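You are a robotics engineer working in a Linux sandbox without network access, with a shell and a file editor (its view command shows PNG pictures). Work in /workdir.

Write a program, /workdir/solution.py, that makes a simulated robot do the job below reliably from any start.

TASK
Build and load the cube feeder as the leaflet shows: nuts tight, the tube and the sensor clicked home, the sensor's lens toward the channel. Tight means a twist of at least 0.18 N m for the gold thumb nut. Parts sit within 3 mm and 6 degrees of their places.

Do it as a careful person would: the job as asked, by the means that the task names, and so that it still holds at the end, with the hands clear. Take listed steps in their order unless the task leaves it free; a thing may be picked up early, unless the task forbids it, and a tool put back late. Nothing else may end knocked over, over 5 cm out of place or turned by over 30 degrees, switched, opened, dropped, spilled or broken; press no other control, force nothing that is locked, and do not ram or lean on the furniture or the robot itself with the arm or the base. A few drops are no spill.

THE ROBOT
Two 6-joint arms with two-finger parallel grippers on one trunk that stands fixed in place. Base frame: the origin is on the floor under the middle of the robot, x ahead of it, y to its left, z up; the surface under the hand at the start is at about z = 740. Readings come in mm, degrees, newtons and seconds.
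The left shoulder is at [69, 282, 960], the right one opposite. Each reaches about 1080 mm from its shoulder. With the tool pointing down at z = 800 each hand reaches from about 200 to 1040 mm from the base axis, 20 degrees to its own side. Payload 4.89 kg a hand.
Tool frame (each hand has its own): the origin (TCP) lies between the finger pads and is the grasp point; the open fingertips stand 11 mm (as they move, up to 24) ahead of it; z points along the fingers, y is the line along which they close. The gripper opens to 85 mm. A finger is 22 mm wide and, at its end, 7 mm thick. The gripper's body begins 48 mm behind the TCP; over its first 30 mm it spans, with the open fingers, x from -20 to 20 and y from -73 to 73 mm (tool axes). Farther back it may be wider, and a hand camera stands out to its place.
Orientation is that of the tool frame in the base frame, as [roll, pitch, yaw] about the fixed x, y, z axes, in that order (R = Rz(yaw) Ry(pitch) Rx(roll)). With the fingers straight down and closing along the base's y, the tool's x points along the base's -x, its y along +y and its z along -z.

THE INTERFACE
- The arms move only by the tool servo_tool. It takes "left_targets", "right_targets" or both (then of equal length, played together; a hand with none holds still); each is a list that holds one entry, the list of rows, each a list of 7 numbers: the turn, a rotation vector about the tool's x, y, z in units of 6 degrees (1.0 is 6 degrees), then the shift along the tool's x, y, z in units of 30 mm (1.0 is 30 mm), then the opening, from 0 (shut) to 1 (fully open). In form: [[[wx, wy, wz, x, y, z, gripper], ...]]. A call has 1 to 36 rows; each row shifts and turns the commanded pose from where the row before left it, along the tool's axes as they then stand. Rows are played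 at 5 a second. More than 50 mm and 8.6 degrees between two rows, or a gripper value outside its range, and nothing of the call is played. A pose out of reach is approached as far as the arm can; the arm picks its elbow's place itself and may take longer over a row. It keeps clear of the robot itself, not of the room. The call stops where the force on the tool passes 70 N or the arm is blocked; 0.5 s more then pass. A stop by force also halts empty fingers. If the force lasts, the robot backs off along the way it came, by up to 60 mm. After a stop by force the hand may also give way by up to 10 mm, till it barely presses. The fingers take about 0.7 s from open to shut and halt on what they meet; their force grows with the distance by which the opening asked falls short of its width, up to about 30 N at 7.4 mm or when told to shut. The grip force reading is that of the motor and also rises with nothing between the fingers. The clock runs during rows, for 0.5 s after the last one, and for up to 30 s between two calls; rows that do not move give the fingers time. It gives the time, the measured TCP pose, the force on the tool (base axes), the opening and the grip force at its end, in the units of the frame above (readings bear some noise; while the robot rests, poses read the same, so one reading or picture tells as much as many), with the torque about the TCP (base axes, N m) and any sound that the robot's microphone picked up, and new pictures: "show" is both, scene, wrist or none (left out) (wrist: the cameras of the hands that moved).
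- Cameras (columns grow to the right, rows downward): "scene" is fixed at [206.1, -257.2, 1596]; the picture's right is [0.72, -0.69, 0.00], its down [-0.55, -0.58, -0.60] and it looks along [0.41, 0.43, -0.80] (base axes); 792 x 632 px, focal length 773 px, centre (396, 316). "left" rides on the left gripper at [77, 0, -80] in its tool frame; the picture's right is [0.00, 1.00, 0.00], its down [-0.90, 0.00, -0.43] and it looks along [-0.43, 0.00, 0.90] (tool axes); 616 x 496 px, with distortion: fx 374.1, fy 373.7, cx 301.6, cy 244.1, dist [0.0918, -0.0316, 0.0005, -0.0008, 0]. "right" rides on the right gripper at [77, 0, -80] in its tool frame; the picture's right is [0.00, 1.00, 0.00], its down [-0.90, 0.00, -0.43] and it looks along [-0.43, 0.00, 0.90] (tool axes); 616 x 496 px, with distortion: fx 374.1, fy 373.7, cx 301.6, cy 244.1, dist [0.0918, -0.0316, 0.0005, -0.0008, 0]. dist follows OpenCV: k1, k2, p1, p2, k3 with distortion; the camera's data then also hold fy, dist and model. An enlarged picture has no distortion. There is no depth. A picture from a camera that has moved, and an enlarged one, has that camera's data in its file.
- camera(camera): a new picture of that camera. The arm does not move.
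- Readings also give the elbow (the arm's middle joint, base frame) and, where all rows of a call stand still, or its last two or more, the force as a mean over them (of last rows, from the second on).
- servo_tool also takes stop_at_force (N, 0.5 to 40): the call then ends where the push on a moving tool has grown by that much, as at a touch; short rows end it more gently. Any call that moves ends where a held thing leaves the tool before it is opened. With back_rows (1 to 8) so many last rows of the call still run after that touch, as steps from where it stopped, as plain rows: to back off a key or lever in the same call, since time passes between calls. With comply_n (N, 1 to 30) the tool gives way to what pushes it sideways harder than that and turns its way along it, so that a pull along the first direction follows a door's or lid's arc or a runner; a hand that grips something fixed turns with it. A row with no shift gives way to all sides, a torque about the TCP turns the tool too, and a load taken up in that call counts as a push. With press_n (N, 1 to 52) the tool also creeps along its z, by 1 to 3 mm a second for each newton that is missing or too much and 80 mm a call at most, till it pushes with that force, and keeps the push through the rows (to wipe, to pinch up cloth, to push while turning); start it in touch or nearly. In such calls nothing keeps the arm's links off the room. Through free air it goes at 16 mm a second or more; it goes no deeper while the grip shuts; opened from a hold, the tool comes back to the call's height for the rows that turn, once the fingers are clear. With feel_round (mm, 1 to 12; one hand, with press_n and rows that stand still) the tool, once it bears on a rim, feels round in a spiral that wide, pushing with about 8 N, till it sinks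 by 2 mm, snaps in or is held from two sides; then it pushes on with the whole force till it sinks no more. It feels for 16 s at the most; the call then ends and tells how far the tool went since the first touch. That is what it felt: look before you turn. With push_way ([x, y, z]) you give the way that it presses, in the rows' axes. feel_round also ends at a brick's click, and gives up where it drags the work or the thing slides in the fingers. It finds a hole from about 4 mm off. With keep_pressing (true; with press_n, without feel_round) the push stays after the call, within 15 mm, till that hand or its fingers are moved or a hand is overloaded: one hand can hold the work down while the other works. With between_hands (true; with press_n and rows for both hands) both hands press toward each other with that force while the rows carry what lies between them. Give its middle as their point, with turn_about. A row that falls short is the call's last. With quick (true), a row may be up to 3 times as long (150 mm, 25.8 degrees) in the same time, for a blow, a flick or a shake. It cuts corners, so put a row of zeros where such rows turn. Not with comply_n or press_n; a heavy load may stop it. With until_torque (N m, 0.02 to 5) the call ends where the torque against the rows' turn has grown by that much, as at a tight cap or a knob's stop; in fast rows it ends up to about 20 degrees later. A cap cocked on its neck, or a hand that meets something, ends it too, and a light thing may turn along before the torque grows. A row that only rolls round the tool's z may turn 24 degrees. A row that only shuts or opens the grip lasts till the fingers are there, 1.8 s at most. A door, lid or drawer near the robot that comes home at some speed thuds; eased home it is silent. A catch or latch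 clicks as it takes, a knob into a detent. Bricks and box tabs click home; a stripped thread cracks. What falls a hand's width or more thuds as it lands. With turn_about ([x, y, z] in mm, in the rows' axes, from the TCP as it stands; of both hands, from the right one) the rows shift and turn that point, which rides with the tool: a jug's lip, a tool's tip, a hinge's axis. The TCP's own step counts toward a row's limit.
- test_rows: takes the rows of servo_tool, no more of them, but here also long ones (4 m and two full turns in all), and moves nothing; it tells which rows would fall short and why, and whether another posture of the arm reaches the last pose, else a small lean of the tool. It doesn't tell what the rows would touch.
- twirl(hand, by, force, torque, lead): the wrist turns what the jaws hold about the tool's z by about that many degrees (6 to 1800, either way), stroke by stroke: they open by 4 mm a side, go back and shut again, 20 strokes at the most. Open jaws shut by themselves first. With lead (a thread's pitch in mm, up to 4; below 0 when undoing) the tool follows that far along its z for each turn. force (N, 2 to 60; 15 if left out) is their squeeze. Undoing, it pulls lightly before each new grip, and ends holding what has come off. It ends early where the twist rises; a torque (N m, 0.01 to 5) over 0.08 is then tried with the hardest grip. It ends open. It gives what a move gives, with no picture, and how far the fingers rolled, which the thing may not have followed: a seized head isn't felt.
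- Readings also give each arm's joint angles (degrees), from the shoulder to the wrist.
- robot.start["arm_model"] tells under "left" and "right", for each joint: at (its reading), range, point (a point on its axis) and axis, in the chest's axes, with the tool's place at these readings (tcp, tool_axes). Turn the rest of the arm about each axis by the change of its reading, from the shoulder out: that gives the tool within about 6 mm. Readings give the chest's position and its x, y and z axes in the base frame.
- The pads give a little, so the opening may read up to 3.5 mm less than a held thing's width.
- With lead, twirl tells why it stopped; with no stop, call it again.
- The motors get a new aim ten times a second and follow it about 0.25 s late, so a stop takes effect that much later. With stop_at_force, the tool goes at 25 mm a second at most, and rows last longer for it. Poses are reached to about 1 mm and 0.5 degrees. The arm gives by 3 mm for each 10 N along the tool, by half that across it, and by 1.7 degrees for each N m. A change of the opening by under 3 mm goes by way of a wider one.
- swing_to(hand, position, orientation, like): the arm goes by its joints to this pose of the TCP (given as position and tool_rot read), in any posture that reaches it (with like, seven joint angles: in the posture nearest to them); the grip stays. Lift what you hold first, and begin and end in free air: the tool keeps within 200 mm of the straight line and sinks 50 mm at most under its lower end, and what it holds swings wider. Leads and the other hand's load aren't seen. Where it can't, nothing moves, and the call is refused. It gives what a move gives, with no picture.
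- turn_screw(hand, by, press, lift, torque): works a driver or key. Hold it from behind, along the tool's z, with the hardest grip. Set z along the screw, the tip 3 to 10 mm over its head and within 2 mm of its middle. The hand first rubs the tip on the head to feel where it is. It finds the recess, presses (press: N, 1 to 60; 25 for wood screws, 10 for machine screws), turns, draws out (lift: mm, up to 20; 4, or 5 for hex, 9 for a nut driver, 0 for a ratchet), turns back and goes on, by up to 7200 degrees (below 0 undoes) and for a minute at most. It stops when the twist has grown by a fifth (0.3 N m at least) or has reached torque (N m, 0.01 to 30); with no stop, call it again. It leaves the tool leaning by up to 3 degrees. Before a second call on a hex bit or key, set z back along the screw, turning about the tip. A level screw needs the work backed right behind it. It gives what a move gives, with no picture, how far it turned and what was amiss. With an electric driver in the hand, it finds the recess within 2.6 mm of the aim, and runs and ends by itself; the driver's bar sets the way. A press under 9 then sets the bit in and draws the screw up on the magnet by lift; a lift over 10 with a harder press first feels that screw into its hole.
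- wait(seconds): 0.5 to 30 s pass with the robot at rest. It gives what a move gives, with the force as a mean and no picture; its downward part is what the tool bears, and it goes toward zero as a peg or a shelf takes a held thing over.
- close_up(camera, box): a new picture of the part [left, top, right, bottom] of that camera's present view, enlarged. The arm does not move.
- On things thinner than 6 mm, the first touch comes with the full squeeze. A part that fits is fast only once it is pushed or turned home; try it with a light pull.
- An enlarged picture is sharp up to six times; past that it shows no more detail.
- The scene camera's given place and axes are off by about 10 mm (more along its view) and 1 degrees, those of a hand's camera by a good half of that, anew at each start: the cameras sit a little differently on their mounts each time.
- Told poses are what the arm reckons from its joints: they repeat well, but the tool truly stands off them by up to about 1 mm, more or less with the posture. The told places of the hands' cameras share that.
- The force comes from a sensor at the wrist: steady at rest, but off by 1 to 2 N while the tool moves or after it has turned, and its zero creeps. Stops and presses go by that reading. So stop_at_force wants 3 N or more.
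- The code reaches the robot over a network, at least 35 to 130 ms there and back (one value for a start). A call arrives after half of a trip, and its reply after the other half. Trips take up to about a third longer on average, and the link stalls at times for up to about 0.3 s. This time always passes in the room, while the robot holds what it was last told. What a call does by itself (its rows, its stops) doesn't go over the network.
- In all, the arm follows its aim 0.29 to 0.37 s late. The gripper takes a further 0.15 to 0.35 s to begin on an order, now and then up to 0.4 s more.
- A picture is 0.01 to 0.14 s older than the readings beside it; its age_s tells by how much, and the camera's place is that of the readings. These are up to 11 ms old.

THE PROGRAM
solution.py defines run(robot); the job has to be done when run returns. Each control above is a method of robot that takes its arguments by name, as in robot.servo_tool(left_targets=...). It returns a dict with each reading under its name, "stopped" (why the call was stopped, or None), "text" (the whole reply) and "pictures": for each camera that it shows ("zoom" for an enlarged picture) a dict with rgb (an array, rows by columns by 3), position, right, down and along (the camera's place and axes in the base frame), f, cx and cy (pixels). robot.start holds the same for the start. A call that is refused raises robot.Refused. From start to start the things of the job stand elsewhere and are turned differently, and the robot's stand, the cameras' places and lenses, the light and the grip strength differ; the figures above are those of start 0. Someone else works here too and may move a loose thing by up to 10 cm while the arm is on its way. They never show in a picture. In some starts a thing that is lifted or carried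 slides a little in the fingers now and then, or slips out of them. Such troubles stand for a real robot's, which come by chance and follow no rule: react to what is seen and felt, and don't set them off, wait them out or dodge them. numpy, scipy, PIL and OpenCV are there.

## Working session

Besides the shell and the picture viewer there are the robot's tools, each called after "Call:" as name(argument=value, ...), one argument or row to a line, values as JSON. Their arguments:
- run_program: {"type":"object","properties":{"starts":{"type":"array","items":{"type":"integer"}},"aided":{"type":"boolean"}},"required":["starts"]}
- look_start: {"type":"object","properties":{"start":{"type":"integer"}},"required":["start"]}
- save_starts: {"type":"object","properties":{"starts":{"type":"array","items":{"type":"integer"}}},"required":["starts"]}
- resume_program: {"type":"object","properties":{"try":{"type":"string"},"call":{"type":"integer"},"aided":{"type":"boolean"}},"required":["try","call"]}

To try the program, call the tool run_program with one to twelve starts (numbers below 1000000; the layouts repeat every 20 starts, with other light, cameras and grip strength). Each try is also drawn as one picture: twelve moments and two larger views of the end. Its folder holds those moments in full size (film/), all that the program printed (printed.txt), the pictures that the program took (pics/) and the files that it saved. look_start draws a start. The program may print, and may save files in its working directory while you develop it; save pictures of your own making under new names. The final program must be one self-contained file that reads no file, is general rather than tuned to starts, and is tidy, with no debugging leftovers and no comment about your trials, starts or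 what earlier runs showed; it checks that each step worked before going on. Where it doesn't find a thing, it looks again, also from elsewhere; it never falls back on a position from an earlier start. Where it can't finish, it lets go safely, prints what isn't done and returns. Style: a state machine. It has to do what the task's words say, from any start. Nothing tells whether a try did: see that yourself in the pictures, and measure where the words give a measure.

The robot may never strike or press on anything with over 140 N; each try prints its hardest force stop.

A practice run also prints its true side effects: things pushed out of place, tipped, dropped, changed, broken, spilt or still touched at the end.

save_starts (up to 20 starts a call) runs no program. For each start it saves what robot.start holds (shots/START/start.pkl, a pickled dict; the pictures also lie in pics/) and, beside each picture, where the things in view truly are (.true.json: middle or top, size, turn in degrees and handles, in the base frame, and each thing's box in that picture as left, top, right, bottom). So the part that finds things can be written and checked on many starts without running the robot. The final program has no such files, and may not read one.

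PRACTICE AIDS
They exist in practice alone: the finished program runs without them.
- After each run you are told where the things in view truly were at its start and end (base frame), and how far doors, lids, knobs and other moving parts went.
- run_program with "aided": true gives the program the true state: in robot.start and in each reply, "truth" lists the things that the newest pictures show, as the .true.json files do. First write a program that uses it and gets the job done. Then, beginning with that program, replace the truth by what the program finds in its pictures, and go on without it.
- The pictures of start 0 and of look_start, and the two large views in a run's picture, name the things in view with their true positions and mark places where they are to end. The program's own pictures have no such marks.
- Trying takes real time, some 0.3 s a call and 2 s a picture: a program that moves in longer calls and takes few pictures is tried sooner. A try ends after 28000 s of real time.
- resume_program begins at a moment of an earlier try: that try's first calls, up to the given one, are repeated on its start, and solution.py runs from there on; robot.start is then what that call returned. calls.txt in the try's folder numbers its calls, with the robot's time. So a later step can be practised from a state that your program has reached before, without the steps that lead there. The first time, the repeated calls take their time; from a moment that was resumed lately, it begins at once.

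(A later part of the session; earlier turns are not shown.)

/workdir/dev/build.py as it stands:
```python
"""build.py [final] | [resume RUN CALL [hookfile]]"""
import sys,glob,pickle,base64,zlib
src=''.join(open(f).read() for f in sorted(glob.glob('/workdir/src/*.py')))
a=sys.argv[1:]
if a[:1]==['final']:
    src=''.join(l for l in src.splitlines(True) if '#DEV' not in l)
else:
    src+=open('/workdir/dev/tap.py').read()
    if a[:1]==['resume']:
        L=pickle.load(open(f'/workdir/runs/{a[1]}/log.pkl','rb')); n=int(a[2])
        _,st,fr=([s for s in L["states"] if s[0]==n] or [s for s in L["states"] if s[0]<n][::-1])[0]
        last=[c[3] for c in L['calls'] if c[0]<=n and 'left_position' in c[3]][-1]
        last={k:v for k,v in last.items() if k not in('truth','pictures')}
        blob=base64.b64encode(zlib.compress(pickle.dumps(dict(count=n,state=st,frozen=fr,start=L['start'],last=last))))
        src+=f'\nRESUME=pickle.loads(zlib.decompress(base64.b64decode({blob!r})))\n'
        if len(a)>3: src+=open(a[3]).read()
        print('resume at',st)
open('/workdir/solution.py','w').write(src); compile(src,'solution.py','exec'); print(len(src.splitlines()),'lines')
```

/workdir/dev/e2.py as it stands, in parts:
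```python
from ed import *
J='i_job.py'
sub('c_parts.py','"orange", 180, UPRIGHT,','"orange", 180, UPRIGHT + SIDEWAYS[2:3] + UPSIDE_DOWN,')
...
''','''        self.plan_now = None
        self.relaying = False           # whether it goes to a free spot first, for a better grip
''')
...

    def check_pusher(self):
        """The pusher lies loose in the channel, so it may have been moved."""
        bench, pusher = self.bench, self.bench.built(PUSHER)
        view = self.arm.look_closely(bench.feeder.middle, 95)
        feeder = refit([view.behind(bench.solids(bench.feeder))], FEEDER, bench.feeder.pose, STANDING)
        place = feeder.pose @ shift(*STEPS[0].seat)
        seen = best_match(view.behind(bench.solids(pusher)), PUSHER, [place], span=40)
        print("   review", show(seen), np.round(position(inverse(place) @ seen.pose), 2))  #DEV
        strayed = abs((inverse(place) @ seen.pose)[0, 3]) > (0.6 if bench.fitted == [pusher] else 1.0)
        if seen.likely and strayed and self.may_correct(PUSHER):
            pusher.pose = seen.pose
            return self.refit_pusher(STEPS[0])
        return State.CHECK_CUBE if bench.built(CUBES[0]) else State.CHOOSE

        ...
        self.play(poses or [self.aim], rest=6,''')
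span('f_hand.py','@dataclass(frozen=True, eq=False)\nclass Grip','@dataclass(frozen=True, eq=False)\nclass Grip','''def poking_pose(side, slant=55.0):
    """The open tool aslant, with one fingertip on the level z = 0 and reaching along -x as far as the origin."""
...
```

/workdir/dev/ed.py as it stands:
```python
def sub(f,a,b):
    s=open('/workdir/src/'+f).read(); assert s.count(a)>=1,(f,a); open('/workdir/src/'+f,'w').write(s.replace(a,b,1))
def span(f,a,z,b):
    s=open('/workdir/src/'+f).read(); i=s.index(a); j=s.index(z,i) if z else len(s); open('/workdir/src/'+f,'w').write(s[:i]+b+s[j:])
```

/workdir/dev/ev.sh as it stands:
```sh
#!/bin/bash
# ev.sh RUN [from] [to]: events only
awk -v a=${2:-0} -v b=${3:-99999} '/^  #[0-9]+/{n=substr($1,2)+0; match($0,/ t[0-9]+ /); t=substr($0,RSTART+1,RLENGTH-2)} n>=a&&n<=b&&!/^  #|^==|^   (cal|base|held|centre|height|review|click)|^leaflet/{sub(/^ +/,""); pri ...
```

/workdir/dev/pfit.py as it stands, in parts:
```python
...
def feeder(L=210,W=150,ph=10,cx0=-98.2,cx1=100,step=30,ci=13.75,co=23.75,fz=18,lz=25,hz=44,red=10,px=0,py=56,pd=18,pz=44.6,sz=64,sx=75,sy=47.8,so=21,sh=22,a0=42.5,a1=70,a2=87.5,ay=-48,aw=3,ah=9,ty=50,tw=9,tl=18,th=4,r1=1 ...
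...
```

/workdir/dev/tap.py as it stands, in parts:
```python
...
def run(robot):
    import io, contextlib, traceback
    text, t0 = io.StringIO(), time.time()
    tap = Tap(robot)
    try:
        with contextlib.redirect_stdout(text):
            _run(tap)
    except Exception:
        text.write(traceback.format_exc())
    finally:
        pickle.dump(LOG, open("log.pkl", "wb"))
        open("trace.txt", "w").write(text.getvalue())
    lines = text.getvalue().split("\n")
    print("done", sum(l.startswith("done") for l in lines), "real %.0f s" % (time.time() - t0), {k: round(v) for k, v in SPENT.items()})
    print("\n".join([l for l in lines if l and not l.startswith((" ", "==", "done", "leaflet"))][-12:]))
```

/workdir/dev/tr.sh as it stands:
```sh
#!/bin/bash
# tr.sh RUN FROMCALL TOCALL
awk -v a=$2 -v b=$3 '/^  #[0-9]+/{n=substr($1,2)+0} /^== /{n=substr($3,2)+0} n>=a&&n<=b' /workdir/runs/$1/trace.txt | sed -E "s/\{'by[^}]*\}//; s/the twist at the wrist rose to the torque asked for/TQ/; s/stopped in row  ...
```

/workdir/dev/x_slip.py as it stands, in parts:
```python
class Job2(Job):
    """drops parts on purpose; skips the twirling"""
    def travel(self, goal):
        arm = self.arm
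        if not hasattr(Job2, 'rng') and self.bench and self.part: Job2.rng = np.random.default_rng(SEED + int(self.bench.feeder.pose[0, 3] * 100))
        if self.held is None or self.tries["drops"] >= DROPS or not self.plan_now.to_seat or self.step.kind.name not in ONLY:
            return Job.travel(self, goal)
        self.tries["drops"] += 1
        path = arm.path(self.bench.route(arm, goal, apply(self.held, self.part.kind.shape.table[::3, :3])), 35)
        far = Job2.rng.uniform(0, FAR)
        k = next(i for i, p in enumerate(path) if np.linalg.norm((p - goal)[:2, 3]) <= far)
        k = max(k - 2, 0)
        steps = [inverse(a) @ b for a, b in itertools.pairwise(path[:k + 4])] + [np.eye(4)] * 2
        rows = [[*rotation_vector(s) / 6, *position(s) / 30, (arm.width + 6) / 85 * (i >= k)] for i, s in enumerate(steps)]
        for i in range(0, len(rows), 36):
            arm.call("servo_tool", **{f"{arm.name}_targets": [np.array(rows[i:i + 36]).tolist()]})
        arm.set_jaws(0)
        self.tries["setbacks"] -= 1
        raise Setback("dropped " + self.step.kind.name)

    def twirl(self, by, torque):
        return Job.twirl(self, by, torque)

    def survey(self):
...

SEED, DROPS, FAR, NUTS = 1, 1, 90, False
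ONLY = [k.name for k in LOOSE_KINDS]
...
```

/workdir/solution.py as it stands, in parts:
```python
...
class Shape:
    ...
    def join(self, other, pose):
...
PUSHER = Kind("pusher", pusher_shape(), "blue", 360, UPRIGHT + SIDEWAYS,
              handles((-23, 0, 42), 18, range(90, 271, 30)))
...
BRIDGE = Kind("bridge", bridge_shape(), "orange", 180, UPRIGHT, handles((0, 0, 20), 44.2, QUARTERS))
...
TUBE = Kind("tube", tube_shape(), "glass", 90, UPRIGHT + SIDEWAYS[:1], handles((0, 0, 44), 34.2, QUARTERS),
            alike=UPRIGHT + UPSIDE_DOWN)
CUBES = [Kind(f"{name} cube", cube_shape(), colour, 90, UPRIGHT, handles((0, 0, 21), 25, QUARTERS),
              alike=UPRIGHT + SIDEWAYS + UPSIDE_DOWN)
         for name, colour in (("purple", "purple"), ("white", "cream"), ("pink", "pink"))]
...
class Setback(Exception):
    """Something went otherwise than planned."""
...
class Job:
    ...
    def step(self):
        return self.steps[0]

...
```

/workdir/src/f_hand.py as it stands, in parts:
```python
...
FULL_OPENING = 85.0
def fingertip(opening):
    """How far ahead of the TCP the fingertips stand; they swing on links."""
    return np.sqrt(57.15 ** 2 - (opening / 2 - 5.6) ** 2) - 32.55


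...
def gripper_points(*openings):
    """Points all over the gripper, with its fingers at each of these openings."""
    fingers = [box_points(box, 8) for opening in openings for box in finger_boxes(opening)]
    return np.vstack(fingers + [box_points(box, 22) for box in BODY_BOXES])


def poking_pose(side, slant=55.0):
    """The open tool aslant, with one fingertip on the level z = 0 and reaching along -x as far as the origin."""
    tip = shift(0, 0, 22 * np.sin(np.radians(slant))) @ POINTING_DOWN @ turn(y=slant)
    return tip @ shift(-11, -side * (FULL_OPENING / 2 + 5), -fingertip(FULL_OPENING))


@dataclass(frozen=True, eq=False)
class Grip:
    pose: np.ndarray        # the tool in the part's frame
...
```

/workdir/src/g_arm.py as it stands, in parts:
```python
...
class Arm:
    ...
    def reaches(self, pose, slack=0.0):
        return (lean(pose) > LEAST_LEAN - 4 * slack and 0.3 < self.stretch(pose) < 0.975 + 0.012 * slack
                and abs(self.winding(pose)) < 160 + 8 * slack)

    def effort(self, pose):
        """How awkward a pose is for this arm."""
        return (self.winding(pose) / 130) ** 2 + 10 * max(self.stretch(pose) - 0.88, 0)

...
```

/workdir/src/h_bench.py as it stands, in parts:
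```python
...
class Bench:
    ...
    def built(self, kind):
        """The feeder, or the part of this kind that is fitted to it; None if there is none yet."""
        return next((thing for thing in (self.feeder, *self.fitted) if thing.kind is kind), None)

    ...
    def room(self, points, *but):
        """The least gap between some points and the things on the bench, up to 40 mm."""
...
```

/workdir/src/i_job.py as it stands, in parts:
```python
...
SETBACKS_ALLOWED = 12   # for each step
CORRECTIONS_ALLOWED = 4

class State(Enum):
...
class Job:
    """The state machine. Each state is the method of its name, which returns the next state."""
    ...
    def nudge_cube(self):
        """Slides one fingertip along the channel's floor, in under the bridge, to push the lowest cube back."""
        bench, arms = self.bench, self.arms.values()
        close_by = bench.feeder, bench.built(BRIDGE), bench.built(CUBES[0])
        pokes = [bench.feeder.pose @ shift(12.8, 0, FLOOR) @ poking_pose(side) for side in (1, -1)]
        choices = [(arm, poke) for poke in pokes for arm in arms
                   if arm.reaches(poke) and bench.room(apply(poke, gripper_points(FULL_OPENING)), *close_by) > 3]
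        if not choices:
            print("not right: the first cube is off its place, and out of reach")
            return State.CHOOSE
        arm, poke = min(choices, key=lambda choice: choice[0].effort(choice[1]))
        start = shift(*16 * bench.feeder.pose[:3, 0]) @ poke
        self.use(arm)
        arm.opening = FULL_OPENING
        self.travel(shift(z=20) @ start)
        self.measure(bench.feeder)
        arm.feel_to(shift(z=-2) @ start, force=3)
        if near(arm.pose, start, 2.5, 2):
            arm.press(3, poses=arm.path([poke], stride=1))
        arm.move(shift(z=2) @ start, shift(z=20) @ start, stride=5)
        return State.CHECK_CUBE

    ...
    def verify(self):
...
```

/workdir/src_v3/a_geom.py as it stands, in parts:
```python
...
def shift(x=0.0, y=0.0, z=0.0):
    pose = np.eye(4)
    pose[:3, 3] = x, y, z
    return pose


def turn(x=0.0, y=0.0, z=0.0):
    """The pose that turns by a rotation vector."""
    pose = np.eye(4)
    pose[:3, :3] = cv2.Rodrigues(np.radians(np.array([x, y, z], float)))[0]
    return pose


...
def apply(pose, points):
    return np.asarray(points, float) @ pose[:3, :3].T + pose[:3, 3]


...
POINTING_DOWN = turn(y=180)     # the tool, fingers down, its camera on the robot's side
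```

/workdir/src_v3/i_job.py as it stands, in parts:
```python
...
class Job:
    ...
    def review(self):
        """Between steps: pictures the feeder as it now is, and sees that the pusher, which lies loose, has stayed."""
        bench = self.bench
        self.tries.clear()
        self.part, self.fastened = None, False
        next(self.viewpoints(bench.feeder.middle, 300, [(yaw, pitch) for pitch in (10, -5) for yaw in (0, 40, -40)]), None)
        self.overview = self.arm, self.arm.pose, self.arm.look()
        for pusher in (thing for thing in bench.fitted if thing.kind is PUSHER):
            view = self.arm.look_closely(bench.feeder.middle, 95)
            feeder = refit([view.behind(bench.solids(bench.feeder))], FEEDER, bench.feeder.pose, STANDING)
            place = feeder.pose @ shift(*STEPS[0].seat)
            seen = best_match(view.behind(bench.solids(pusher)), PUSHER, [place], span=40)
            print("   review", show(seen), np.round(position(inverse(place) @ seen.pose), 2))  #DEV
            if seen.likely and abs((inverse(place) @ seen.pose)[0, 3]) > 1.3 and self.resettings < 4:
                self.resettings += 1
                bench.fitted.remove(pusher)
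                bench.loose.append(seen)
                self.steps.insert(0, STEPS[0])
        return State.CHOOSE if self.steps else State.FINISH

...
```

```bash
cd /workdir/dev && cat > e3.py <<'E'
from ed import *
J='i_job.py'
span(J,'        bench, arms = self.bench, self.arms.values()\n        close_by','        start = shift(*16','''        bench = self.bench
        poke = bench.feeder.pose @ shift(12.8, 0, FLOOR) @ POKING
        arms = [arm for arm in self.arms.values() if arm.reaches(poke)]
        if not arms or bench.room(apply(poke, gripper_points(FULL_OPENING)), bench.feeder, *bench.fitted) < 18:
            print("NUDGE_CUBE: the first cube is off its place, and can't be got at now")
            return State.CHOOSE
        arm = min(arms, key=lambda arm: arm.effort(poke) + (arm is not self.arm))
''')
span('f_hand.py','def poking_pose','@dataclass(frozen=True, eq=False)\nclass Grip','''# The open tool aslant, with one fingertip resting on the level z = 0 and reaching along -x as far as the origin.
POKING = (shift(z=22 * np.sin(np.radians(55))) @ POINTING_DOWN @ turn(y=55)
          @ shift(-11, -FULL_OPENING / 2 - 5, -fingertip(FULL_OPENING)))


''')
sub(J,'CORRECTIONS_ALLOWED = 4','CORRECTIONS_ALLOWED = 6')
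E
python e3.py; cd ..; python dev/build.py resume 019_start6 244
```

```text
resume at REVIEW
2088 lines
```

Call:
resume_program(
  try="019_start6",
  call=244,
  aided=true,
)

```text
start 6: the program ran to its end; ended at 949 s after 97 calls; force stops 0; side effects: none; picture: runs/020_start6/film.png
truly, at the start (base frame, mm): blue pusher middle [663.0, 315.0, 765.0], turned 89.0 degrees; orange bridge middle [470.0, 183.0, 751.0], turned 5.0 degrees; purple cube middle [678.0, -273.0, 752.0], turned 153.0 degrees; white cube middle [616.0, -262.0, 752.0], turned 78.0 degrees; pink cube middle [764.0, -61.0, 752.0], turned 178.0 degrees; steel weight middle [792.0, 87.0, 762.0], turned 12.0 degrees; gold thumb nut middle [548.0, 55.0, 747.0], turned -64.0 degrees; gold thumb nut middle [588.0, -167.0, 747.0], turned -109.0 degrees; magazine tube middle [716.0, -154.0, 771.0], turned 38.0 degrees; green sensor middle [609.0, 275.0, 762.0], turned 125.0 degrees; sensor stand middle [615.0, 405.0, 748.0], turned -90.0 degrees; feeder leaflet middle [926.0, 94.0, 873.0], turned -91.0 degrees
truly, at the end (base frame, mm): orange bridge middle [645.0, 59.0, 796.0], turned -90.0 degrees; purple cube middle [645.0, 59.0, 770.0], turned 179.0 degrees; white cube middle [646.0, 60.0, 795.0], turned 90.0 degrees; pink cube middle [644.0, 59.0, 820.0], turned -178.0 degrees; steel weight middle [646.0, 59.0, 855.0], turned 1.0 degrees; gold thumb nut middle [589.0, 60.0, 800.0], turned -123.0 degrees; gold thumb nut middle [701.0, 60.0, 800.0], turned -102.0 degrees; magazine tube middle [645.0, 59.0, 824.0], turned 0.0 degrees; sensor stand middle [615.0, 405.0, 748.0], turned -90.0 degrees; scrap tray middle [665.0, 600.0, 751.0], turned -93.0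 degrees; black thumb nut middle [525.0, 745.0, 747.0], turned 90.0 degrees
done 3 real 117 s {'servo_tool': 78, 'camera': 15, 'close_up': 15}
```

```bash
cd /workdir && dev/tr.sh 020_start6 244 262; grep "foot" runs/020_start6/trace.txt
```

```text
== REVIEW @244 white cube
#245 r n19  t790 p[676.1 60.3 985.8] r[-179.9 -9.8 180.0] f[0.2 -0.1 0.3] tz0.00 w85.3 g0 
== CHECK_PUSHER @246 white cube
review pusher [644.3 110.1 782.7] yaw -89.9 lean 0.0 e0.94 c0.95 [-0.19 -0.25  0.  ]
== CHECK_CUBE @247 white cube
#248 r n19  t795 p[642.6 6.0 953.9] r[180.0 40.2 -89.9] f[0.5 -0.3 -4.7] tz0.04 w85.3 g0 
base feeder [644.6  59.6 771.8] yaw -89.6 lean 0.0 e0.99 c0.00 [ 0.07  0.37 -0.17]
foot 3.200000000000008
== NUDGE_CUBE @250 white cube
#251 r n35  t803 p[597.2 14.5 793.1] r[-179.9 -55.1 90.5] f[-0.5 -0.4 -0.2] tz-0.10 w85.3 g0 
base feeder [644.4  59.7 771.8] yaw -90.0 lean 0.0 e0.88 c0.80 [-0.26  0.08 -0.  ]
#253 r n12  t806 p[597.3 15.9 772.8] r[179.9 -55.1 90.7] f[-0.4 -0.5 0.8] tz-0.04 w85.3 g0 stop 12 force on the tool chan
#254 r n22 {'press_n': 3} t812 p[598.0 31.3 772.6] r[179.6 -55.1 90.7] f[0.1 -2.4 2.9] tz-0.04 w85.3 g0 
#255 r n10  t814 p[597.0 15.8 791.7] r[-179.9 -55.1 90.5] f[0.4 -0.8 0.1] tz0.03 w85.3 g0 
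== CHECK_CUBE @255 white cube
#256 r n35  t822 p[641.4 7.1 952.8] r[179.9 40.0 -90.1] f[1.1 -0.1 -5.0] tz0.14 w85.3 g0 
base feeder [644.4  59.6 771.6] yaw -89.7 lean 0.0 e0.99 c0.00 [ 0.05 -0.07 -0.18]
foot 0.4000000000000057
== CHOOSE @258 white cube
== PLAN @258 white cube
plan right pitch 0 leans 0 0 flaw 0.0 width 25 opening 49 to 0  
== APPROACH @258 white cube
#259 r n23  t828 p[617.7 -261.5 831.2] r[180.0 0.1 168.8] f[-0.4 0.2 0.8] tz0.04 w49.1 g0 
== GRASP @260 white cube
track white cube [ 615.8 -262.4  752.2] yaw 78.6 lean 0.0 e0.95 c0.98 [-0.95 -0.58  0.  ]
#262 r n3  t830 p[615.4 -262.7 814.1] r[180.0 0.0 168.8] f[0.2 0.3 0.3] tz0.05 w49.1 g0 
   foot 3.200000000000008
   foot 0.4000000000000057
   foot 1.2000000000000064
   foot 0.2000000000000055
   foot 0.4000000000000057
```

```bash
cd /workdir && cat > dev/h_one.py <<'E'
def HOOK(job):
    job.steps = job.steps[:1]
    Job.run_down = lambda self: State.DONE
E
python dev/build.py resume 019_start8 171 dev/h_one.py
```

```text
resume at VERIFY
2091 lines
```

Call:
resume_program(
  try="019_start8",
  call=171,
  aided=true,
)

```text
start 8: the program ran to its end; ended at 507 s after 8 calls; force stops 0; side effects: none; picture: runs/021_start8/film.png
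truly, at the start (base frame, mm): blue pusher middle [649.0, 339.0, 765.0], turned 116.0 degrees; orange bridge middle [812.0, 396.0, 751.0], turned -178.0 degrees; purple cube middle [656.0, -291.0, 752.0], turned -72.0 degrees; white cube middle [861.0, 208.0, 752.0], turned -47.0 degrees; pink cube middle [491.0, -97.0, 752.0], turned 98.0 degrees; steel weight middle [700.0, -37.0, 762.0], turned 63.0 degrees; gold thumb nut middle [676.0, -95.0, 747.0], turned 52.0 degrees; gold thumb nut middle [591.0, -98.0, 747.0], turned -180.0 degrees; magazine tube middle [734.0, -158.0, 771.0], turned -145.0 degrees; green sensor middle [851.0, 288.0, 762.0], turned -11.0 degrees; sensor stand middle [715.0, 455.0, 748.0], turned -90.0 degrees; feeder leaflet middle [1007.0, 149.0, 873.0], turned -93.0 degrees
truly, at the end (base frame, mm): blue pusher middle [745.0, 160.0, 783.0], turned -90.0 degrees; orange bridge middle [745.0, 110.0, 796.0], turned 90.0 degrees; purple cube middle [656.0, -291.0, 752.0], turned -72.0 degrees; white cube middle [861.0, 208.0, 752.0], turned -47.0 degrees; pink cube middle [491.0, -97.0, 752.0], turned 98.0 degrees; steel weight middle [700.0, -37.0, 762.0], turned 63.0 degrees; gold thumb nut middle [675.0, -188.0, 747.0], turned -122.0 degrees; gold thumb nut middle [689.0, 110.0, 800.0], turned 152.0 degrees; magazine tube middle [734.0, -158.0, 771.0], turned -145.0 degrees; green sensor middle [793.0, 35.0, 772.0], turned -90.0 degrees; sensor stand middle [715.0, 455.0, 748.0], turned -90.0 degrees
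done 1 real 8 s {'servo_tool': 5, 'camera': 1, 'close_up': 1}
```

```bash
cd /workdir && dev/ev.sh 021_start8 | head -50
```

```text
173 t498 verify nut [689.5 109.6 799.6] yaw -89.8 lean 0.6 e0.92 c0.83 [ 0.38 0.2 -1.1 ] [ 0.4 -0.5 -0.1] [1.34, 1.27, 0.85]
173 t498 done: first nut tight
```

```bash
cd /workdir && cat > dev/h_one.py <<'E'
def HOOK(job):
    Job.run_down = lambda self: State.DONE
E
python dev/build.py resume 019_start8 171 dev/h_one.py
```

```text
resume at VERIFY
2090 lines
```

Call:
resume_program(
  try="019_start8",
  call=171,
  aided=true,
)

```text
start 8: the program ran to its end; ended at 695 s after 118 calls; force stops 0; side effects: feeder nut1 is still touched; picture: runs/022_start8/film.png
truly, at the start (base frame, mm): blue pusher middle [649.0, 339.0, 765.0], turned 116.0 degrees; orange bridge middle [812.0, 396.0, 751.0], turned -178.0 degrees; purple cube middle [656.0, -291.0, 752.0], turned -72.0 degrees; white cube middle [861.0, 208.0, 752.0], turned -47.0 degrees; pink cube middle [491.0, -97.0, 752.0], turned 98.0 degrees; steel weight middle [700.0, -37.0, 762.0], turned 63.0 degrees; gold thumb nut middle [676.0, -95.0, 747.0], turned 52.0 degrees; gold thumb nut middle [591.0, -98.0, 747.0], turned -180.0 degrees; magazine tube middle [734.0, -158.0, 771.0], turned -145.0 degrees; green sensor middle [851.0, 288.0, 762.0], turned -11.0 degrees; sensor stand middle [715.0, 455.0, 748.0], turned -90.0 degrees; feeder leaflet middle [1007.0, 149.0, 873.0], turned -93.0 degrees
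truly, at the end (base frame, mm): blue pusher middle [745.0, 160.0, 783.0], turned -90.0 degrees; orange bridge middle [745.0, 110.0, 796.0], turned 90.0 degrees; purple cube middle [656.0, -291.0, 752.0], turned -72.0 degrees; white cube middle [861.0, 208.0, 752.0], turned -47.0 degrees; pink cube middle [491.0, -97.0, 752.0], turned 98.0 degrees; steel weight middle [700.0, -37.0, 762.0], turned 63.0 degrees; gold thumb nut middle [801.0, 110.0, 806.0], turned 110.0 degrees; gold thumb nut middle [689.0, 110.0, 800.0], turned 152.0 degrees; magazine tube middle [734.0, -158.0, 771.0], turned -145.0 degrees; green sensor middle [793.0, 35.0, 772.0], turned -90.0 degrees; feeder leaflet middle [1007.0, 149.0, 873.0], turned -93.0 degrees; sensor stand middle [715.0, 455.0, 748.0], turned -90.0 degrees
done 1 real 178 s {'servo_tool': 127, 'camera': 11, 'close_up': 23}
CARRY: the fingers are empty
GRASP: the nut is no longer where it was
```

```bash
cd /workdir && dev/ev.sh 022_start8 | head -50
```

```text
173 t498 verify nut [689.1 109.6 800.2] yaw -89.4 lean 1.1 e0.98 c0.84 [ 0.31 -0.24 -0.63] [-0.7 -0.9 0.3] [1.4, 1.36, 0.82]
173 t498 done: first nut tight
176 t502 plan right pitch 180 leans 0 0 flaw 1.4 width 26 opening 50 to 180 relay 
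180 t513 track nut [ 675. -187.7 747.4] yaw -7.1 lean 180.0 e0.86 c0.94 [-0.24 -0.57 0. ]
184 t517 track nut [ 675. -187.9 747.4] yaw -7.6 lean 180.0 e0.88 c0.94 [ 0.06 -0.15 0. ]
194 t534 seen nut [459.7 74.8 747.8] yaw -1.7 lean 180.0 e0.91 c0.93 1.0
194 t534 plan right pitch 130 leans 50 40 flaw 3.2 width 26 opening 50 to 90 relay 
197 t539 track nut [459.8 74.5 747.8] yaw 2.7 lean 180.0 e0.87 c0.92 [ 0.11 -0.33 0. ]
201 t543 track nut [459.6 74.4 747.8] yaw 1.1 lean 180.0 e0.87 c0.47 [-0.21 -0.13 0. ]
211 t561 seen nut [467.8 78.3 753. ] yaw 45.1 lean 90.0 e0.85 c0.92 1.0
211 t561 plan left pitch 40 leans 50 40 flaw 1.6 width 26 opening 50 to 0 relay 
215 t572 track nut [468.1 78. 753. ] yaw 44.8 lean 90.0 e0.96 c0.95 [ 0.35 -0.32 0. ]
219 t576 track nut [467.9 78. 753. ] yaw 44.7 lean 90.0 e0.97 c0.76 [-0.27 -0.03 0. ]
224 t582 CARRY: the fingers are empty
227 t589 seen nut [544.4 76.8 747.8] yaw -3.3 lean 180.0 e0.88 c0.96 1.0
227 t589 plan left pitch 130 leans 50 40 flaw 3.2 width 26 opening 50 to 90 relay 
230 t595 track nut [544.2 76.3 747.8] yaw 0.9 lean 180.0 e0.82 c0.93 [-0.26 -0.48 0. ]
234 t600 track nut [544.1 75.9 747.8] yaw -6.6 lean 180.0 e0.77 c0.36 [-0.05 -0.42 0. ]
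244 t619 seen nut [467.9 73.7 753. ] yaw -0.5 lean 90.0 e0.88 c0.91 1.0
244 t619 plan right pitch 40 leans 50 40 flaw 1.6 width 26 opening 50 to 0 relay 
248 t630 track nut [468.6 73.3 753. ] yaw -0.6 lean 90.0 e0.96 c0.95 [ 0.73 -0.38 0. ]
252 t634 track nut [468.6 73.5 753. ] yaw -0.5 lean 90.0 e0.97 c0.64 [-0.05 0.19 0. ]
262 t652 seen nut [460. 74.8 747.8] yaw -0.1 lean 0.0 e0.96 c0.95 1.0
262 t652 plan left pitch 0 leans 0 0 flaw 0.0 width 26 opening 50 to 0 
266 t663 track nut [459.4 75. 747.8] yaw -3.8 lean 0.0 e0.96 c0.94 [-0.62 0.15 0. ]
270 t668 track nut [460. 78.6 747.8] yaw 0.2 lean 0.0 e0.00 c0.00 [0.56 3.62 0. ]
270 t668 GRASP: the nut is no longer where it was
273 t672 seen nut [397.4 141.7 747.8] yaw -2.5 lean 0.0 e0.89 c0.89 1.0
273 t672 plan left pitch 0 leans 0 0 flaw 0.0 width 26 opening 50 to 0 
276 t678 track nut [397.3 142.2 747.8] yaw -3.1 lean 0.0 e0.97 c0.93 [-0.13 0.47 0. ]
280 t682 track nut [397.3 142.1 747.8] yaw -3.1 lean 0.0 e0.97 c0.95 [-0.02 -0.13 0. ]
```

```bash
cd /workdir && python - <<'E'
import numpy as np
p=np.array([206.1,-257.2,1596]);r=np.array([.72,-.69,0]);d=np.array([-.55,-.58,-.6]);a=np.array([.41,.43,-.8])
for u,v in((0,340),(245,632)):
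    w=a+r*(u-396)/773+d*(v-316)/773; print(p+w*(740-p[2])/w[2])
s=open('dev/x_slip.py').read()
s=s.replace('not self.plan_now.to_seat','self.relaying').replace('''    def twirl(self, by, torque):
        return Job.twirl(self, by, torque)
''','''    def check_pusher(self):
        return Job.check_pusher(self) if self.bench.built(PUSHER) else State.CHOOSE

    def give_up(self):
        print("FAILED", self.step.title)
        if self.step.kind in (BRIDGE, TUBE, *CUBES): return Job.give_up(self)
        Job.give_up(self)
        self.steps.pop(0)
        return State.REVIEW
''').replace('1, 1, 90, False','2, 1, 110, True').replace('far = Job2.rng.uniform(0, FAR)','far = max(Job2.rng.uniform(-15, FAR), 1)').replace('raise Setback("dropped " + self.step.kind.name)','raise Setback("dropped")')
open('dev/x_slip.py','w').write(s)
t=open('dev/tap.py').read()
t=t.replace('''print("\\n".join([l for l in lines if l and not l.startswith((" ", "==", "done", "leaflet"))][-12:]))''','''odd = [l for l in lines if l and not l.startswith((" ", "==", "done", "leaflet", "CARRY: dropped"))]
    print("; ".join("%s x%d" % (k[:70], v) for k, v in list(Counter(odd).items())[-10:]))''')
open('dev/tap.py','w').write(t)
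E
python dev/build.py; cat dev/x_slip.py >> solution.py
```

```text
[231.27408344 543.21681416 740.        ]
[242.55415842  11.14752475 740.        ]
2087 lines
```

Call:
run_program(
  starts=[12,13,14,15,16,17],
  aided=true,
)

```text
start 12: the program ran to its end; ended at 1188 s after 460 calls; force stops 0; side effects: none; picture: runs/023_start12/film.png
truly, at the start (base frame, mm): blue pusher middle [510.0, 319.0, 765.0], turned 131.0 degrees; orange bridge middle [524.0, 176.0, 751.0], turned 50.0 degrees; purple cube middle [818.0, 35.0, 752.0], turned -49.0 degrees; white cube middle [582.0, -241.0, 752.0], turned 35.0 degrees; pink cube middle [597.0, -161.0, 752.0], turned 144.0 degrees; steel weight middle [553.0, -9.0, 762.0], turned 169.0 degrees; gold thumb nut middle [738.0, -251.0, 747.0], turned 77.0 degrees; gold thumb nut middle [658.0, -142.0, 747.0], turned 32.0 degrees; magazine tube middle [739.0, -363.0, 771.0], turned -88.0 degrees; green sensor middle [623.0, 260.0, 762.0], turned -169.0 degrees; sensor stand middle [665.0, 355.0, 748.0], turned -90.0 degrees; feeder leaflet middle [967.0, -11.0, 873.0], turned -94.0 degrees
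truly, at the end (base frame, mm): blue pusher middle [695.0, 60.0, 783.0], turned -90.0 degrees; orange bridge middle [695.0, 10.0, 796.0], turned 90.0 degrees; purple cube middle [818.0, 35.0, 752.0], turned -49.0 degrees; white cube middle [582.0, -241.0, 752.0], turned 35.0 degrees; pink cube middle [597.0, -161.0, 752.0], turned 144.0 degrees; steel weight middle [553.0, -9.0, 762.0], turned 169.0 degrees; gold thumb nut middle [639.0, 10.0, 800.0], turned 85.0 degrees; gold thumb nut middle [652.0, -91.0, 757.0], turned 46.0 degrees; magazine tube middle [705.0, -47.0, 793.0], turned 113.0 degrees; green sensor middle [743.0, -65.0, 772.0], turned -91.0 degrees; sensor stand middle [665.0, 355.0, 748.0], turned -90.0 degrees; black thumb nut middle [575.0, 695.0, 747.0], turned 90.0 degrees; scrap tray middle [715.0, 550.0, 751.0], turned -93.0 degrees
done 4 real 1237 s {'servo_tool': 583, 'camera': 77, 'close_up': 97, 'twirl': 121}
VERIFY: the sensor is not at its seat x1; VERIFY: the bridge is not at its seat x1; the nut doesn't show anywhere x1; FAILED second nut tight x1; not done: second nut tight; tube clicked into the bridge; purple cube  x1; VERIFY: the tube is not at its seat x1; APPROACH: 1.011764705882353 is not a number from 0 to 1 x1; RECOVER: 1.011764705882353 is not a number from 0 to 1 x11; FAILED tube clicked into the bridge x1; not done: tube clicked into the bridge; purple cube in the tube; white x1

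start 13: the program ran to its end; ended at 2017 s after 609 calls; force stops 0; side effects: none; picture: runs/023_start13/film.png
truly, at the start (base frame, mm): blue pusher middle [527.0, 433.0, 765.0], turned -121.0 degrees; orange bridge middle [824.0, 451.0, 751.0], turned -177.0 degrees; purple cube middle [627.0, 114.0, 752.0], turned -142.0 degrees; white cube middle [595.0, 212.0, 752.0], turned -168.0 degrees; pink cube middle [526.0, 83.0, 752.0], turned 53.0 degrees; steel weight middle [636.0, -109.0, 762.0], turned 13.0 degrees; gold thumb nut middle [752.0, -281.0, 747.0], turned -44.0 degrees; gold thumb nut middle [793.0, -69.0, 747.0], turned -124.0 degrees; magazine tube middle [733.0, -223.0, 771.0], turned -68.0 degrees; green sensor middle [634.0, 494.0, 762.0], turned -120.0 degrees; sensor stand middle [715.0, 505.0, 748.0], turned -90.0 degrees
truly, at the end (base frame, mm): blue pusher middle [745.0, 206.0, 783.0], turned -90.0 degrees; orange bridge middle [744.0, 160.0, 796.0], turned 90.0 degrees; purple cube middle [622.0, 112.0, 752.0], turned -131.0 degrees; white cube middle [594.0, 212.0, 752.0], turned -170.0 degrees; pink cube middle [526.0, 83.0, 752.0], turned 53.0 degrees; steel weight middle [636.0, -109.0, 762.0], turned 13.0 degrees; gold thumb nut middle [689.0, 160.0, 800.0], turned 19.0 degrees; magazine tube middle [747.0, 203.0, 814.0], turned 90.0 degrees; green sensor middle [793.0, 85.0, 772.0], turned -90.0 degrees; sensor stand middle [715.0, 505.0, 748.0], turned -90.0 degrees
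done 4 real 2951 s {'servo_tool': 909, 'camera': 87, 'close_up': 130, 'twirl': 127}
FAILED pusher in the channel x1; not done: pusher in the channel; first nut tight; second nut tight; tu x1; VERIFY: the nut is not at its seat x1; PLAN: no fit grip on the nut is free and in reach x12; FAILED second nut tight x1; not done: second nut tight; tube clicked into the bridge; purple cube  x1; VERIFY: the tube is not at its seat x1; the tube doesn't show anywhere x1; FAILED tube clicked into the bridge x1; not done: tube clicked into the bridge; purple cube in the tube; white x1

start 14: the program ran to its end; ended at 1727 s after 793 calls; force stops 0; side effects: none; picture: runs/023_start14/film.png
truly, at the start (base frame, mm): blue pusher middle [658.0, 233.0, 765.0], turned -117.0 degrees; orange bridge middle [450.0, 153.0, 751.0], turned -162.0 degrees; purple cube middle [708.0, -273.0, 752.0], turned 125.0 degrees; white cube middle [788.0, -311.0, 752.0], turned 121.0 degrees; pink cube middle [596.0, -333.0, 752.0], turned 57.0 degrees; steel weight middle [506.0, -24.0, 762.0], turned 25.0 degrees; gold thumb nut middle [564.0, -181.0, 747.0], turned 51.0 degrees; gold thumb nut middle [666.0, -181.0, 747.0], turned 12.0 degrees; magazine tube middle [519.0, -110.0, 771.0], turned 126.0 degrees; green sensor middle [598.0, 166.0, 762.0], turned 97.0 degrees; feeder leaflet middle [908.0, 1.0, 873.0], turned -93.0 degrees; sensor stand middle [615.0, 355.0, 748.0], turned -90.0 degrees
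truly, at the end (base frame, mm): blue pusher middle [645.0, 60.0, 783.0], turned -91.0 degrees; orange bridge middle [645.0, 10.0, 796.0], turned -89.0 degrees; purple cube middle [645.0, 11.0, 770.0], turned 68.0 degrees; white cube middle [644.0, 10.0, 795.0], turned -154.0 degrees; pink cube middle [645.0, 10.0, 820.0], turned -179.0 degrees; steel weight middle [645.0, 11.0, 855.0], turned 90.0 degrees; gold thumb nut middle [589.0, 10.0, 800.0], turned 14.0 degrees; magazine tube middle [645.0, 10.0, 824.0], turned -180.0 degrees; sensor stand middle [615.0, 355.0, 748.0], turned -90.0 degrees; scrap tray middle [665.0, 550.0, 751.0], turned -93.0 degrees; black thumb nut middle [525.0, 695.0, 747.0], turned 90.0 degrees
done 9 real 1893 s {'servo_tool': 1061, 'camera': 112, 'close_up': 182, 'twirl': 125}
PLAN: no fit grip on the nut is free and in reach x13; FAILED second nut tight x1; not done: second nut tight; tube clicked into the bridge; purple cube  x1; ALIGN: the move fell short x1; RECOVER: the move fell short x1; ALIGN: the tube has shifted in the fingers x1; VERIFY: the white cube is not at its seat x1; VERIFY: the pink cube is not at its seat x1; VERIFY: the weight is not at its seat x1; GRASP: the weight is no longer where it was x2

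start 15: the program ran to its end; ended at 1628 s after 582 calls; force stops 0; side effects: none; picture: runs/023_start15/film.png
truly, at the start (base frame, mm): blue pusher middle [504.0, 129.0, 765.0], turned -158.0 degrees; orange bridge middle [820.0, 312.0, 751.0], turned -171.0 degrees; purple cube middle [717.0, -181.0, 752.0], turned -39.0 degrees; white cube middle [593.0, 100.0, 752.0], turned -26.0 degrees; pink cube middle [855.0, 58.0, 752.0], turned -159.0 degrees; steel weight middle [901.0, -279.0, 762.0], turned 179.0 degrees; gold thumb nut middle [873.0, -59.0, 747.0], turned -169.0 degrees; gold thumb nut middle [611.0, -24.0, 747.0], turned 161.0 degrees; magazine tube middle [589.0, -89.0, 771.0], turned 72.0 degrees; green sensor middle [550.0, 257.0, 762.0], turned 100.0 degrees; sensor stand middle [715.0, 455.0, 748.0], turned -90.0 degrees
truly, at the end (base frame, mm): blue pusher middle [746.0, 160.0, 783.0], turned -90.0 degrees; orange bridge middle [745.0, 109.0, 796.0], turned 90.0 degrees; purple cube middle [717.0, -181.0, 752.0], turned -39.0 degrees; white cube middle [586.0, 128.0, 752.0], turned -24.0 degrees; steel weight middle [901.0, -279.0, 762.0], turned 179.0 degrees; gold thumb nut middle [689.0, 110.0, 800.0], turned -109.0 degrees; gold thumb nut middle [801.0, 110.0, 800.0], turned 170.0 degrees; magazine tube middle [693.0, 50.0, 784.0], turned 103.0 degrees; sensor stand middle [715.0, 455.0, 748.0], turned -90.0 degrees
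done 5 real 1868 s {'servo_tool': 792, 'camera': 90, 'close_up': 123, 'twirl': 325}
CARRY: the fingers are empty x10; VERIFY: the pusher is not at its seat x1; VERIFY: the bridge is not at its seat x2; VERIFY: the nut is not at its seat x1; the tube doesn't show anywhere x1; FAILED tube clicked into the bridge x1; not done: tube clicked into the bridge; purple cube in the tube; white x1

start 16: the program ran to its end; ended at 1237 s after 583 calls; force stops 0; side effects: none; picture: runs/023_start16/film.png
truly, at the start (base frame, mm): blue pusher middle [593.0, 144.0, 765.0], turned -91.0 degrees; orange bridge middle [836.0, 376.0, 751.0], turned 81.0 degrees; purple cube middle [719.0, -84.0, 752.0], turned -119.0 degrees; white cube middle [508.0, -28.0, 752.0], turned -126.0 degrees; pink cube middle [633.0, -24.0, 752.0], turned -52.0 degrees; steel weight middle [862.0, -11.0, 762.0], turned 141.0 degrees; gold thumb nut middle [869.0, 188.0, 747.0], turned 112.0 degrees; gold thumb nut middle [880.0, 54.0, 747.0], turned -40.0 degrees; magazine tube middle [593.0, 46.0, 771.0], turned 73.0 degrees; green sensor middle [662.0, 254.0, 762.0], turned 59.0 degrees; sensor stand middle [715.0, 455.0, 748.0], turned -90.0 degrees
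truly, at the end (base frame, mm): blue pusher middle [745.0, 160.0, 783.0], turned -90.0 degrees; orange bridge middle [460.0, 175.0, 751.0], turned -90.0 degrees; purple cube middle [719.0, -84.0, 752.0], turned -119.0 degrees; white cube middle [508.0, -28.0, 752.0], turned -126.0 degrees; pink cube middle [633.0, -24.0, 752.0], turned -52.0 degrees; steel weight middle [862.0, -11.0, 762.0], turned 141.0 degrees; gold thumb nut middle [869.0, 188.0, 747.0], turned 112.0 degrees; gold thumb nut middle [880.0, 54.0, 747.0], turned -44.0 degrees; magazine tube middle [593.0, 46.0, 771.0], turned 73.0 degrees; green sensor middle [793.0, 35.0, 772.0], turned -90.0 degrees; sensor stand middle [715.0, 455.0, 748.0], turned -90.0 degrees
done 2 real 1469 s {'servo_tool': 744, 'camera': 67, 'close_up': 142}
CARRY: the fingers are empty x4; VERIFY: the pusher is not at its seat x1; GRASP: the bridge is no longer where it was x1; GRASP: the fingers are empty x1; VERIFY: the bridge is not at its seat x1; PLAN: no fit grip on the bridge is free and in reach x10; FAILED bridge on the studs x1; not done: bridge on the studs; first nut tight; second nut tight; tube x1

start 17: the program ran to its end; ended at 1924 s after 859 calls; force stops 0; side effects: none; picture: runs/023_start17/film.png
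truly, at the start (base frame, mm): blue pusher middle [592.0, 271.0, 765.0], turned -147.0 degrees; orange bridge middle [836.0, 367.0, 751.0], turned 33.0 degrees; purple cube middle [744.0, -329.0, 752.0], turned 171.0 degrees; white cube middle [474.0, 78.0, 752.0], turned -108.0 degrees; pink cube middle [646.0, -166.0, 752.0], turned 153.0 degrees; steel weight middle [565.0, -159.0, 762.0], turned -144.0 degrees; gold thumb nut middle [505.0, -183.0, 747.0], turned 118.0 degrees; gold thumb nut middle [680.0, -244.0, 747.0], turned -102.0 degrees; magazine tube middle [612.0, -101.0, 771.0], turned 135.0 degrees; green sensor middle [666.0, 242.0, 762.0], turned 133.0 degrees; feeder leaflet middle [865.0, -35.0, 873.0], turned -86.0 degrees; sensor stand middle [615.0, 405.0, 748.0], turned -90.0 degrees
truly, at the end (base frame, mm): blue pusher middle [645.0, 111.0, 783.0], turned -92.0 degrees; orange bridge middle [645.0, 61.0, 796.0], turned -90.0 degrees; purple cube middle [645.0, 60.0, 770.0], turned -178.0 degrees; white cube middle [645.0, 61.0, 795.0], turned 178.0 degrees; pink cube middle [645.0, 61.0, 820.0], turned -110.0 degrees; steel weight middle [644.0, 61.0, 855.0], turned 90.0 degrees; gold thumb nut middle [577.0, 16.0, 757.0], turned -145.0 degrees; gold thumb nut middle [589.0, 60.0, 800.0], turned -113.0 degrees; magazine tube middle [645.0, 61.0, 824.0], turned 90.0 degrees; green sensor middle [693.0, -15.0, 772.0], turned -89.0 degrees; sensor stand middle [615.0, 405.0, 748.0], turned -90.0 degrees; scrap tray middle [665.0, 600.0, 751.0], turned -93.0 degrees; black thumb nut middle [525.0, 745.0, 747.0], turned 90.0 degrees
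done 10 real 2015 s {'servo_tool': 1131, 'camera': 124, 'close_up': 194, 'twirl': 115}
VERIFY: the pusher is not at its seat x1; VERIFY: the nut is not at its seat x1; GRASP: the fingers are empty x1; the nut doesn't show anywhere x1; FAILED second nut tight x1; not done: second nut tight; tube clicked into the bridge; purple cube  x1; VERIFY: the tube is not at its seat x1; VERIFY: the purple cube is not at its seat x1; VERIFY: the white cube is not at its seat x1; VERIFY: the pink cube is not at its seat x1
```

```bash
cd /workdir && cat > dev/ev.sh <<'E'
#!/bin/bash
# ev.sh RUN [from] [to]: events only
awk -v a=${2:-0} -v b=${3:-99999} '/^  #[0-9]+/{n=substr($1,2)+0} n>=a&&n<=b&&!/^  #|^==|^   (cal|base|held|centre|height|review|click)|^leaflet|track.* e(0\.[789]|1)|verify.* e(0\.[789]|1)/{sub(/^ +/,""); print n,$0}' /workdir/runs/$1/trace.txt | sed -E 's/([0-9]\.[0-9]{2})[0-9]+/\1/g; s/([0-9]{2})\.[0-9]*/\1/g; s/ +/ /g; s/ yaw / y/; s/ lean / L/; s/opening/o/; s/width/w/; s/no fit grip.*/no grip/' | cut -c1-110 | uniq
E
cat > dev/steps.sh <<'E'
#!/bin/bash
for r in "$@"; do echo -n "$r: "; /workdir/dev/ev.sh $r | grep -E "^[0-9]+ (done|FAILED)" | awk '{printf "%s%s@%s ", ($2=="FAILED"?"!":""),$3,$1}'; echo; done
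E
chmod +x dev/*.sh; dev/steps.sh 023_start1{2,3,4,5,6,7}; dev/ev.sh 023_start13 55 125 | head -30; echo; dev/ev.sh 023_start15 55 582 | grep -B3 "fingers are empty" | head -40
```

```text
023_start12: pusher@157 sensor@240 bridge@300 first@348 !second@406 !tube@447 
023_start13: pusher@94 sensor@178 bridge@228 !pusher@279 first@334 !second@510 !tube@607 
023_start14: pusher@128 sensor@248 bridge@295 first@351 !second@405 tube@463 purple@507 white@564 pink@623 weight@784 
023_start15: pusher@156 sensor@240 bridge@333 first@419 second@483 !tube@580 
023_start16: pusher@121 sensor@209 !bridge@580 
023_start17: pusher@213 pusher@229 sensor@302 bridge@372 first@441 !second@499 tube@565 purple@631 white@711 pink@802 weight@850 
59 plan left pitch 0 leans 0 0 flaw 0.0 w 18 o 42 to 0 
72 CARRY: the fingers are empty
75 seen pusher [680 346 764] y-63 L0.0 e0.92 c0.95 1.0
75 plan left pitch 0 leans 0 0 flaw 0.0 w 18 o 42 to 0 
94 done: pusher in the channel
97 plan left pitch 0 leans 0 0 flaw 0.0 w 22 o 46 to 0 
110 CARRY: the fingers are empty
115 seen sensor [620 184 751] y-110 L90 e0.72 c0.95 1.0
122 clue [620 184 751] 3
122 located sensor [621 184 750] y-109 L88 e0.87 c0.93 7.98 739
122 plan left pitch 90 leans 2 0 flaw 0.3 w 44 o 68 to 90 relay 

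58 plan left pitch 0 leans 0 0 flaw 0.0 w 18 o 42 to 0 
71 CARRY: the fingers are empty
--
104 seen pusher [442 16 752] y-135 L90 e0.87 c0.95 1.0
104 plan right pitch 40 leans 50 40 flaw 3.2 w 18 o 42 to 0 relay 
107 track pusher [441 17 752] y-135 L90 e0.66 c0.98 [-0.89 0.33 0. ]
116 CARRY: the fingers are empty
--
182 clue [596 252 752] 3
182 located sensor [596 252 751] y15 L89 e0.84 c0.84 40 739
182 plan left pitch 40 leans 49 40 flaw 0.6 w 22 o 46 to 0 relay 
193 CARRY: the fingers are empty
--
219 plan left pitch 0 leans 0 0 flaw 0.0 w 24 o 48 to 0 
240 done: sensor clicked into its socket
243 plan left pitch 0 leans 0 0 flaw 0.0 w 44 o 68 to 0 
256 CARRY: the fingers are empty
--
280 clue [757 130 795] 3
280 located bridge [764 132 795] y103 L0.0 e0.88 c0.97 2.39 784
280 plan left pitch 0 leans 0 0 flaw 0.0 w 44 o 68 to 0 
291 CARRY: the fingers are empty
--
315 plan left pitch 15 leans 10 15 flaw 0.0 w 44 o 68 to 0 
333 done: bridge on the studs
336 plan right pitch 0 leans 0 0 flaw 0.0 w 26 o 50 to 0 
350 CARRY: the fingers are empty
352 plan right pitch 0 leans 0 0 flaw 0.0 w 26 o 50 to 0 
362 CARRY: the fingers are empty
--
376 forget white cube 0.07
376 seen white cube [584 127 752] y65 L0.0 e0.99 c0.97 1.0
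376 plan left pitch 180 leans 0 0 flaw 1.4 w 26 o 50 to 180 relay 
388 CARRY: the fingers are empty
--
419 done: first nut tight
425 seen nut [640 120 747] y1.1 L0.0 e1.00 c0.97 1.0
425 plan left pitch 0 leans 0 0 flaw 0.0 w 26 o 50 to 0 
439 CARRY: the fingers are empty
--
```

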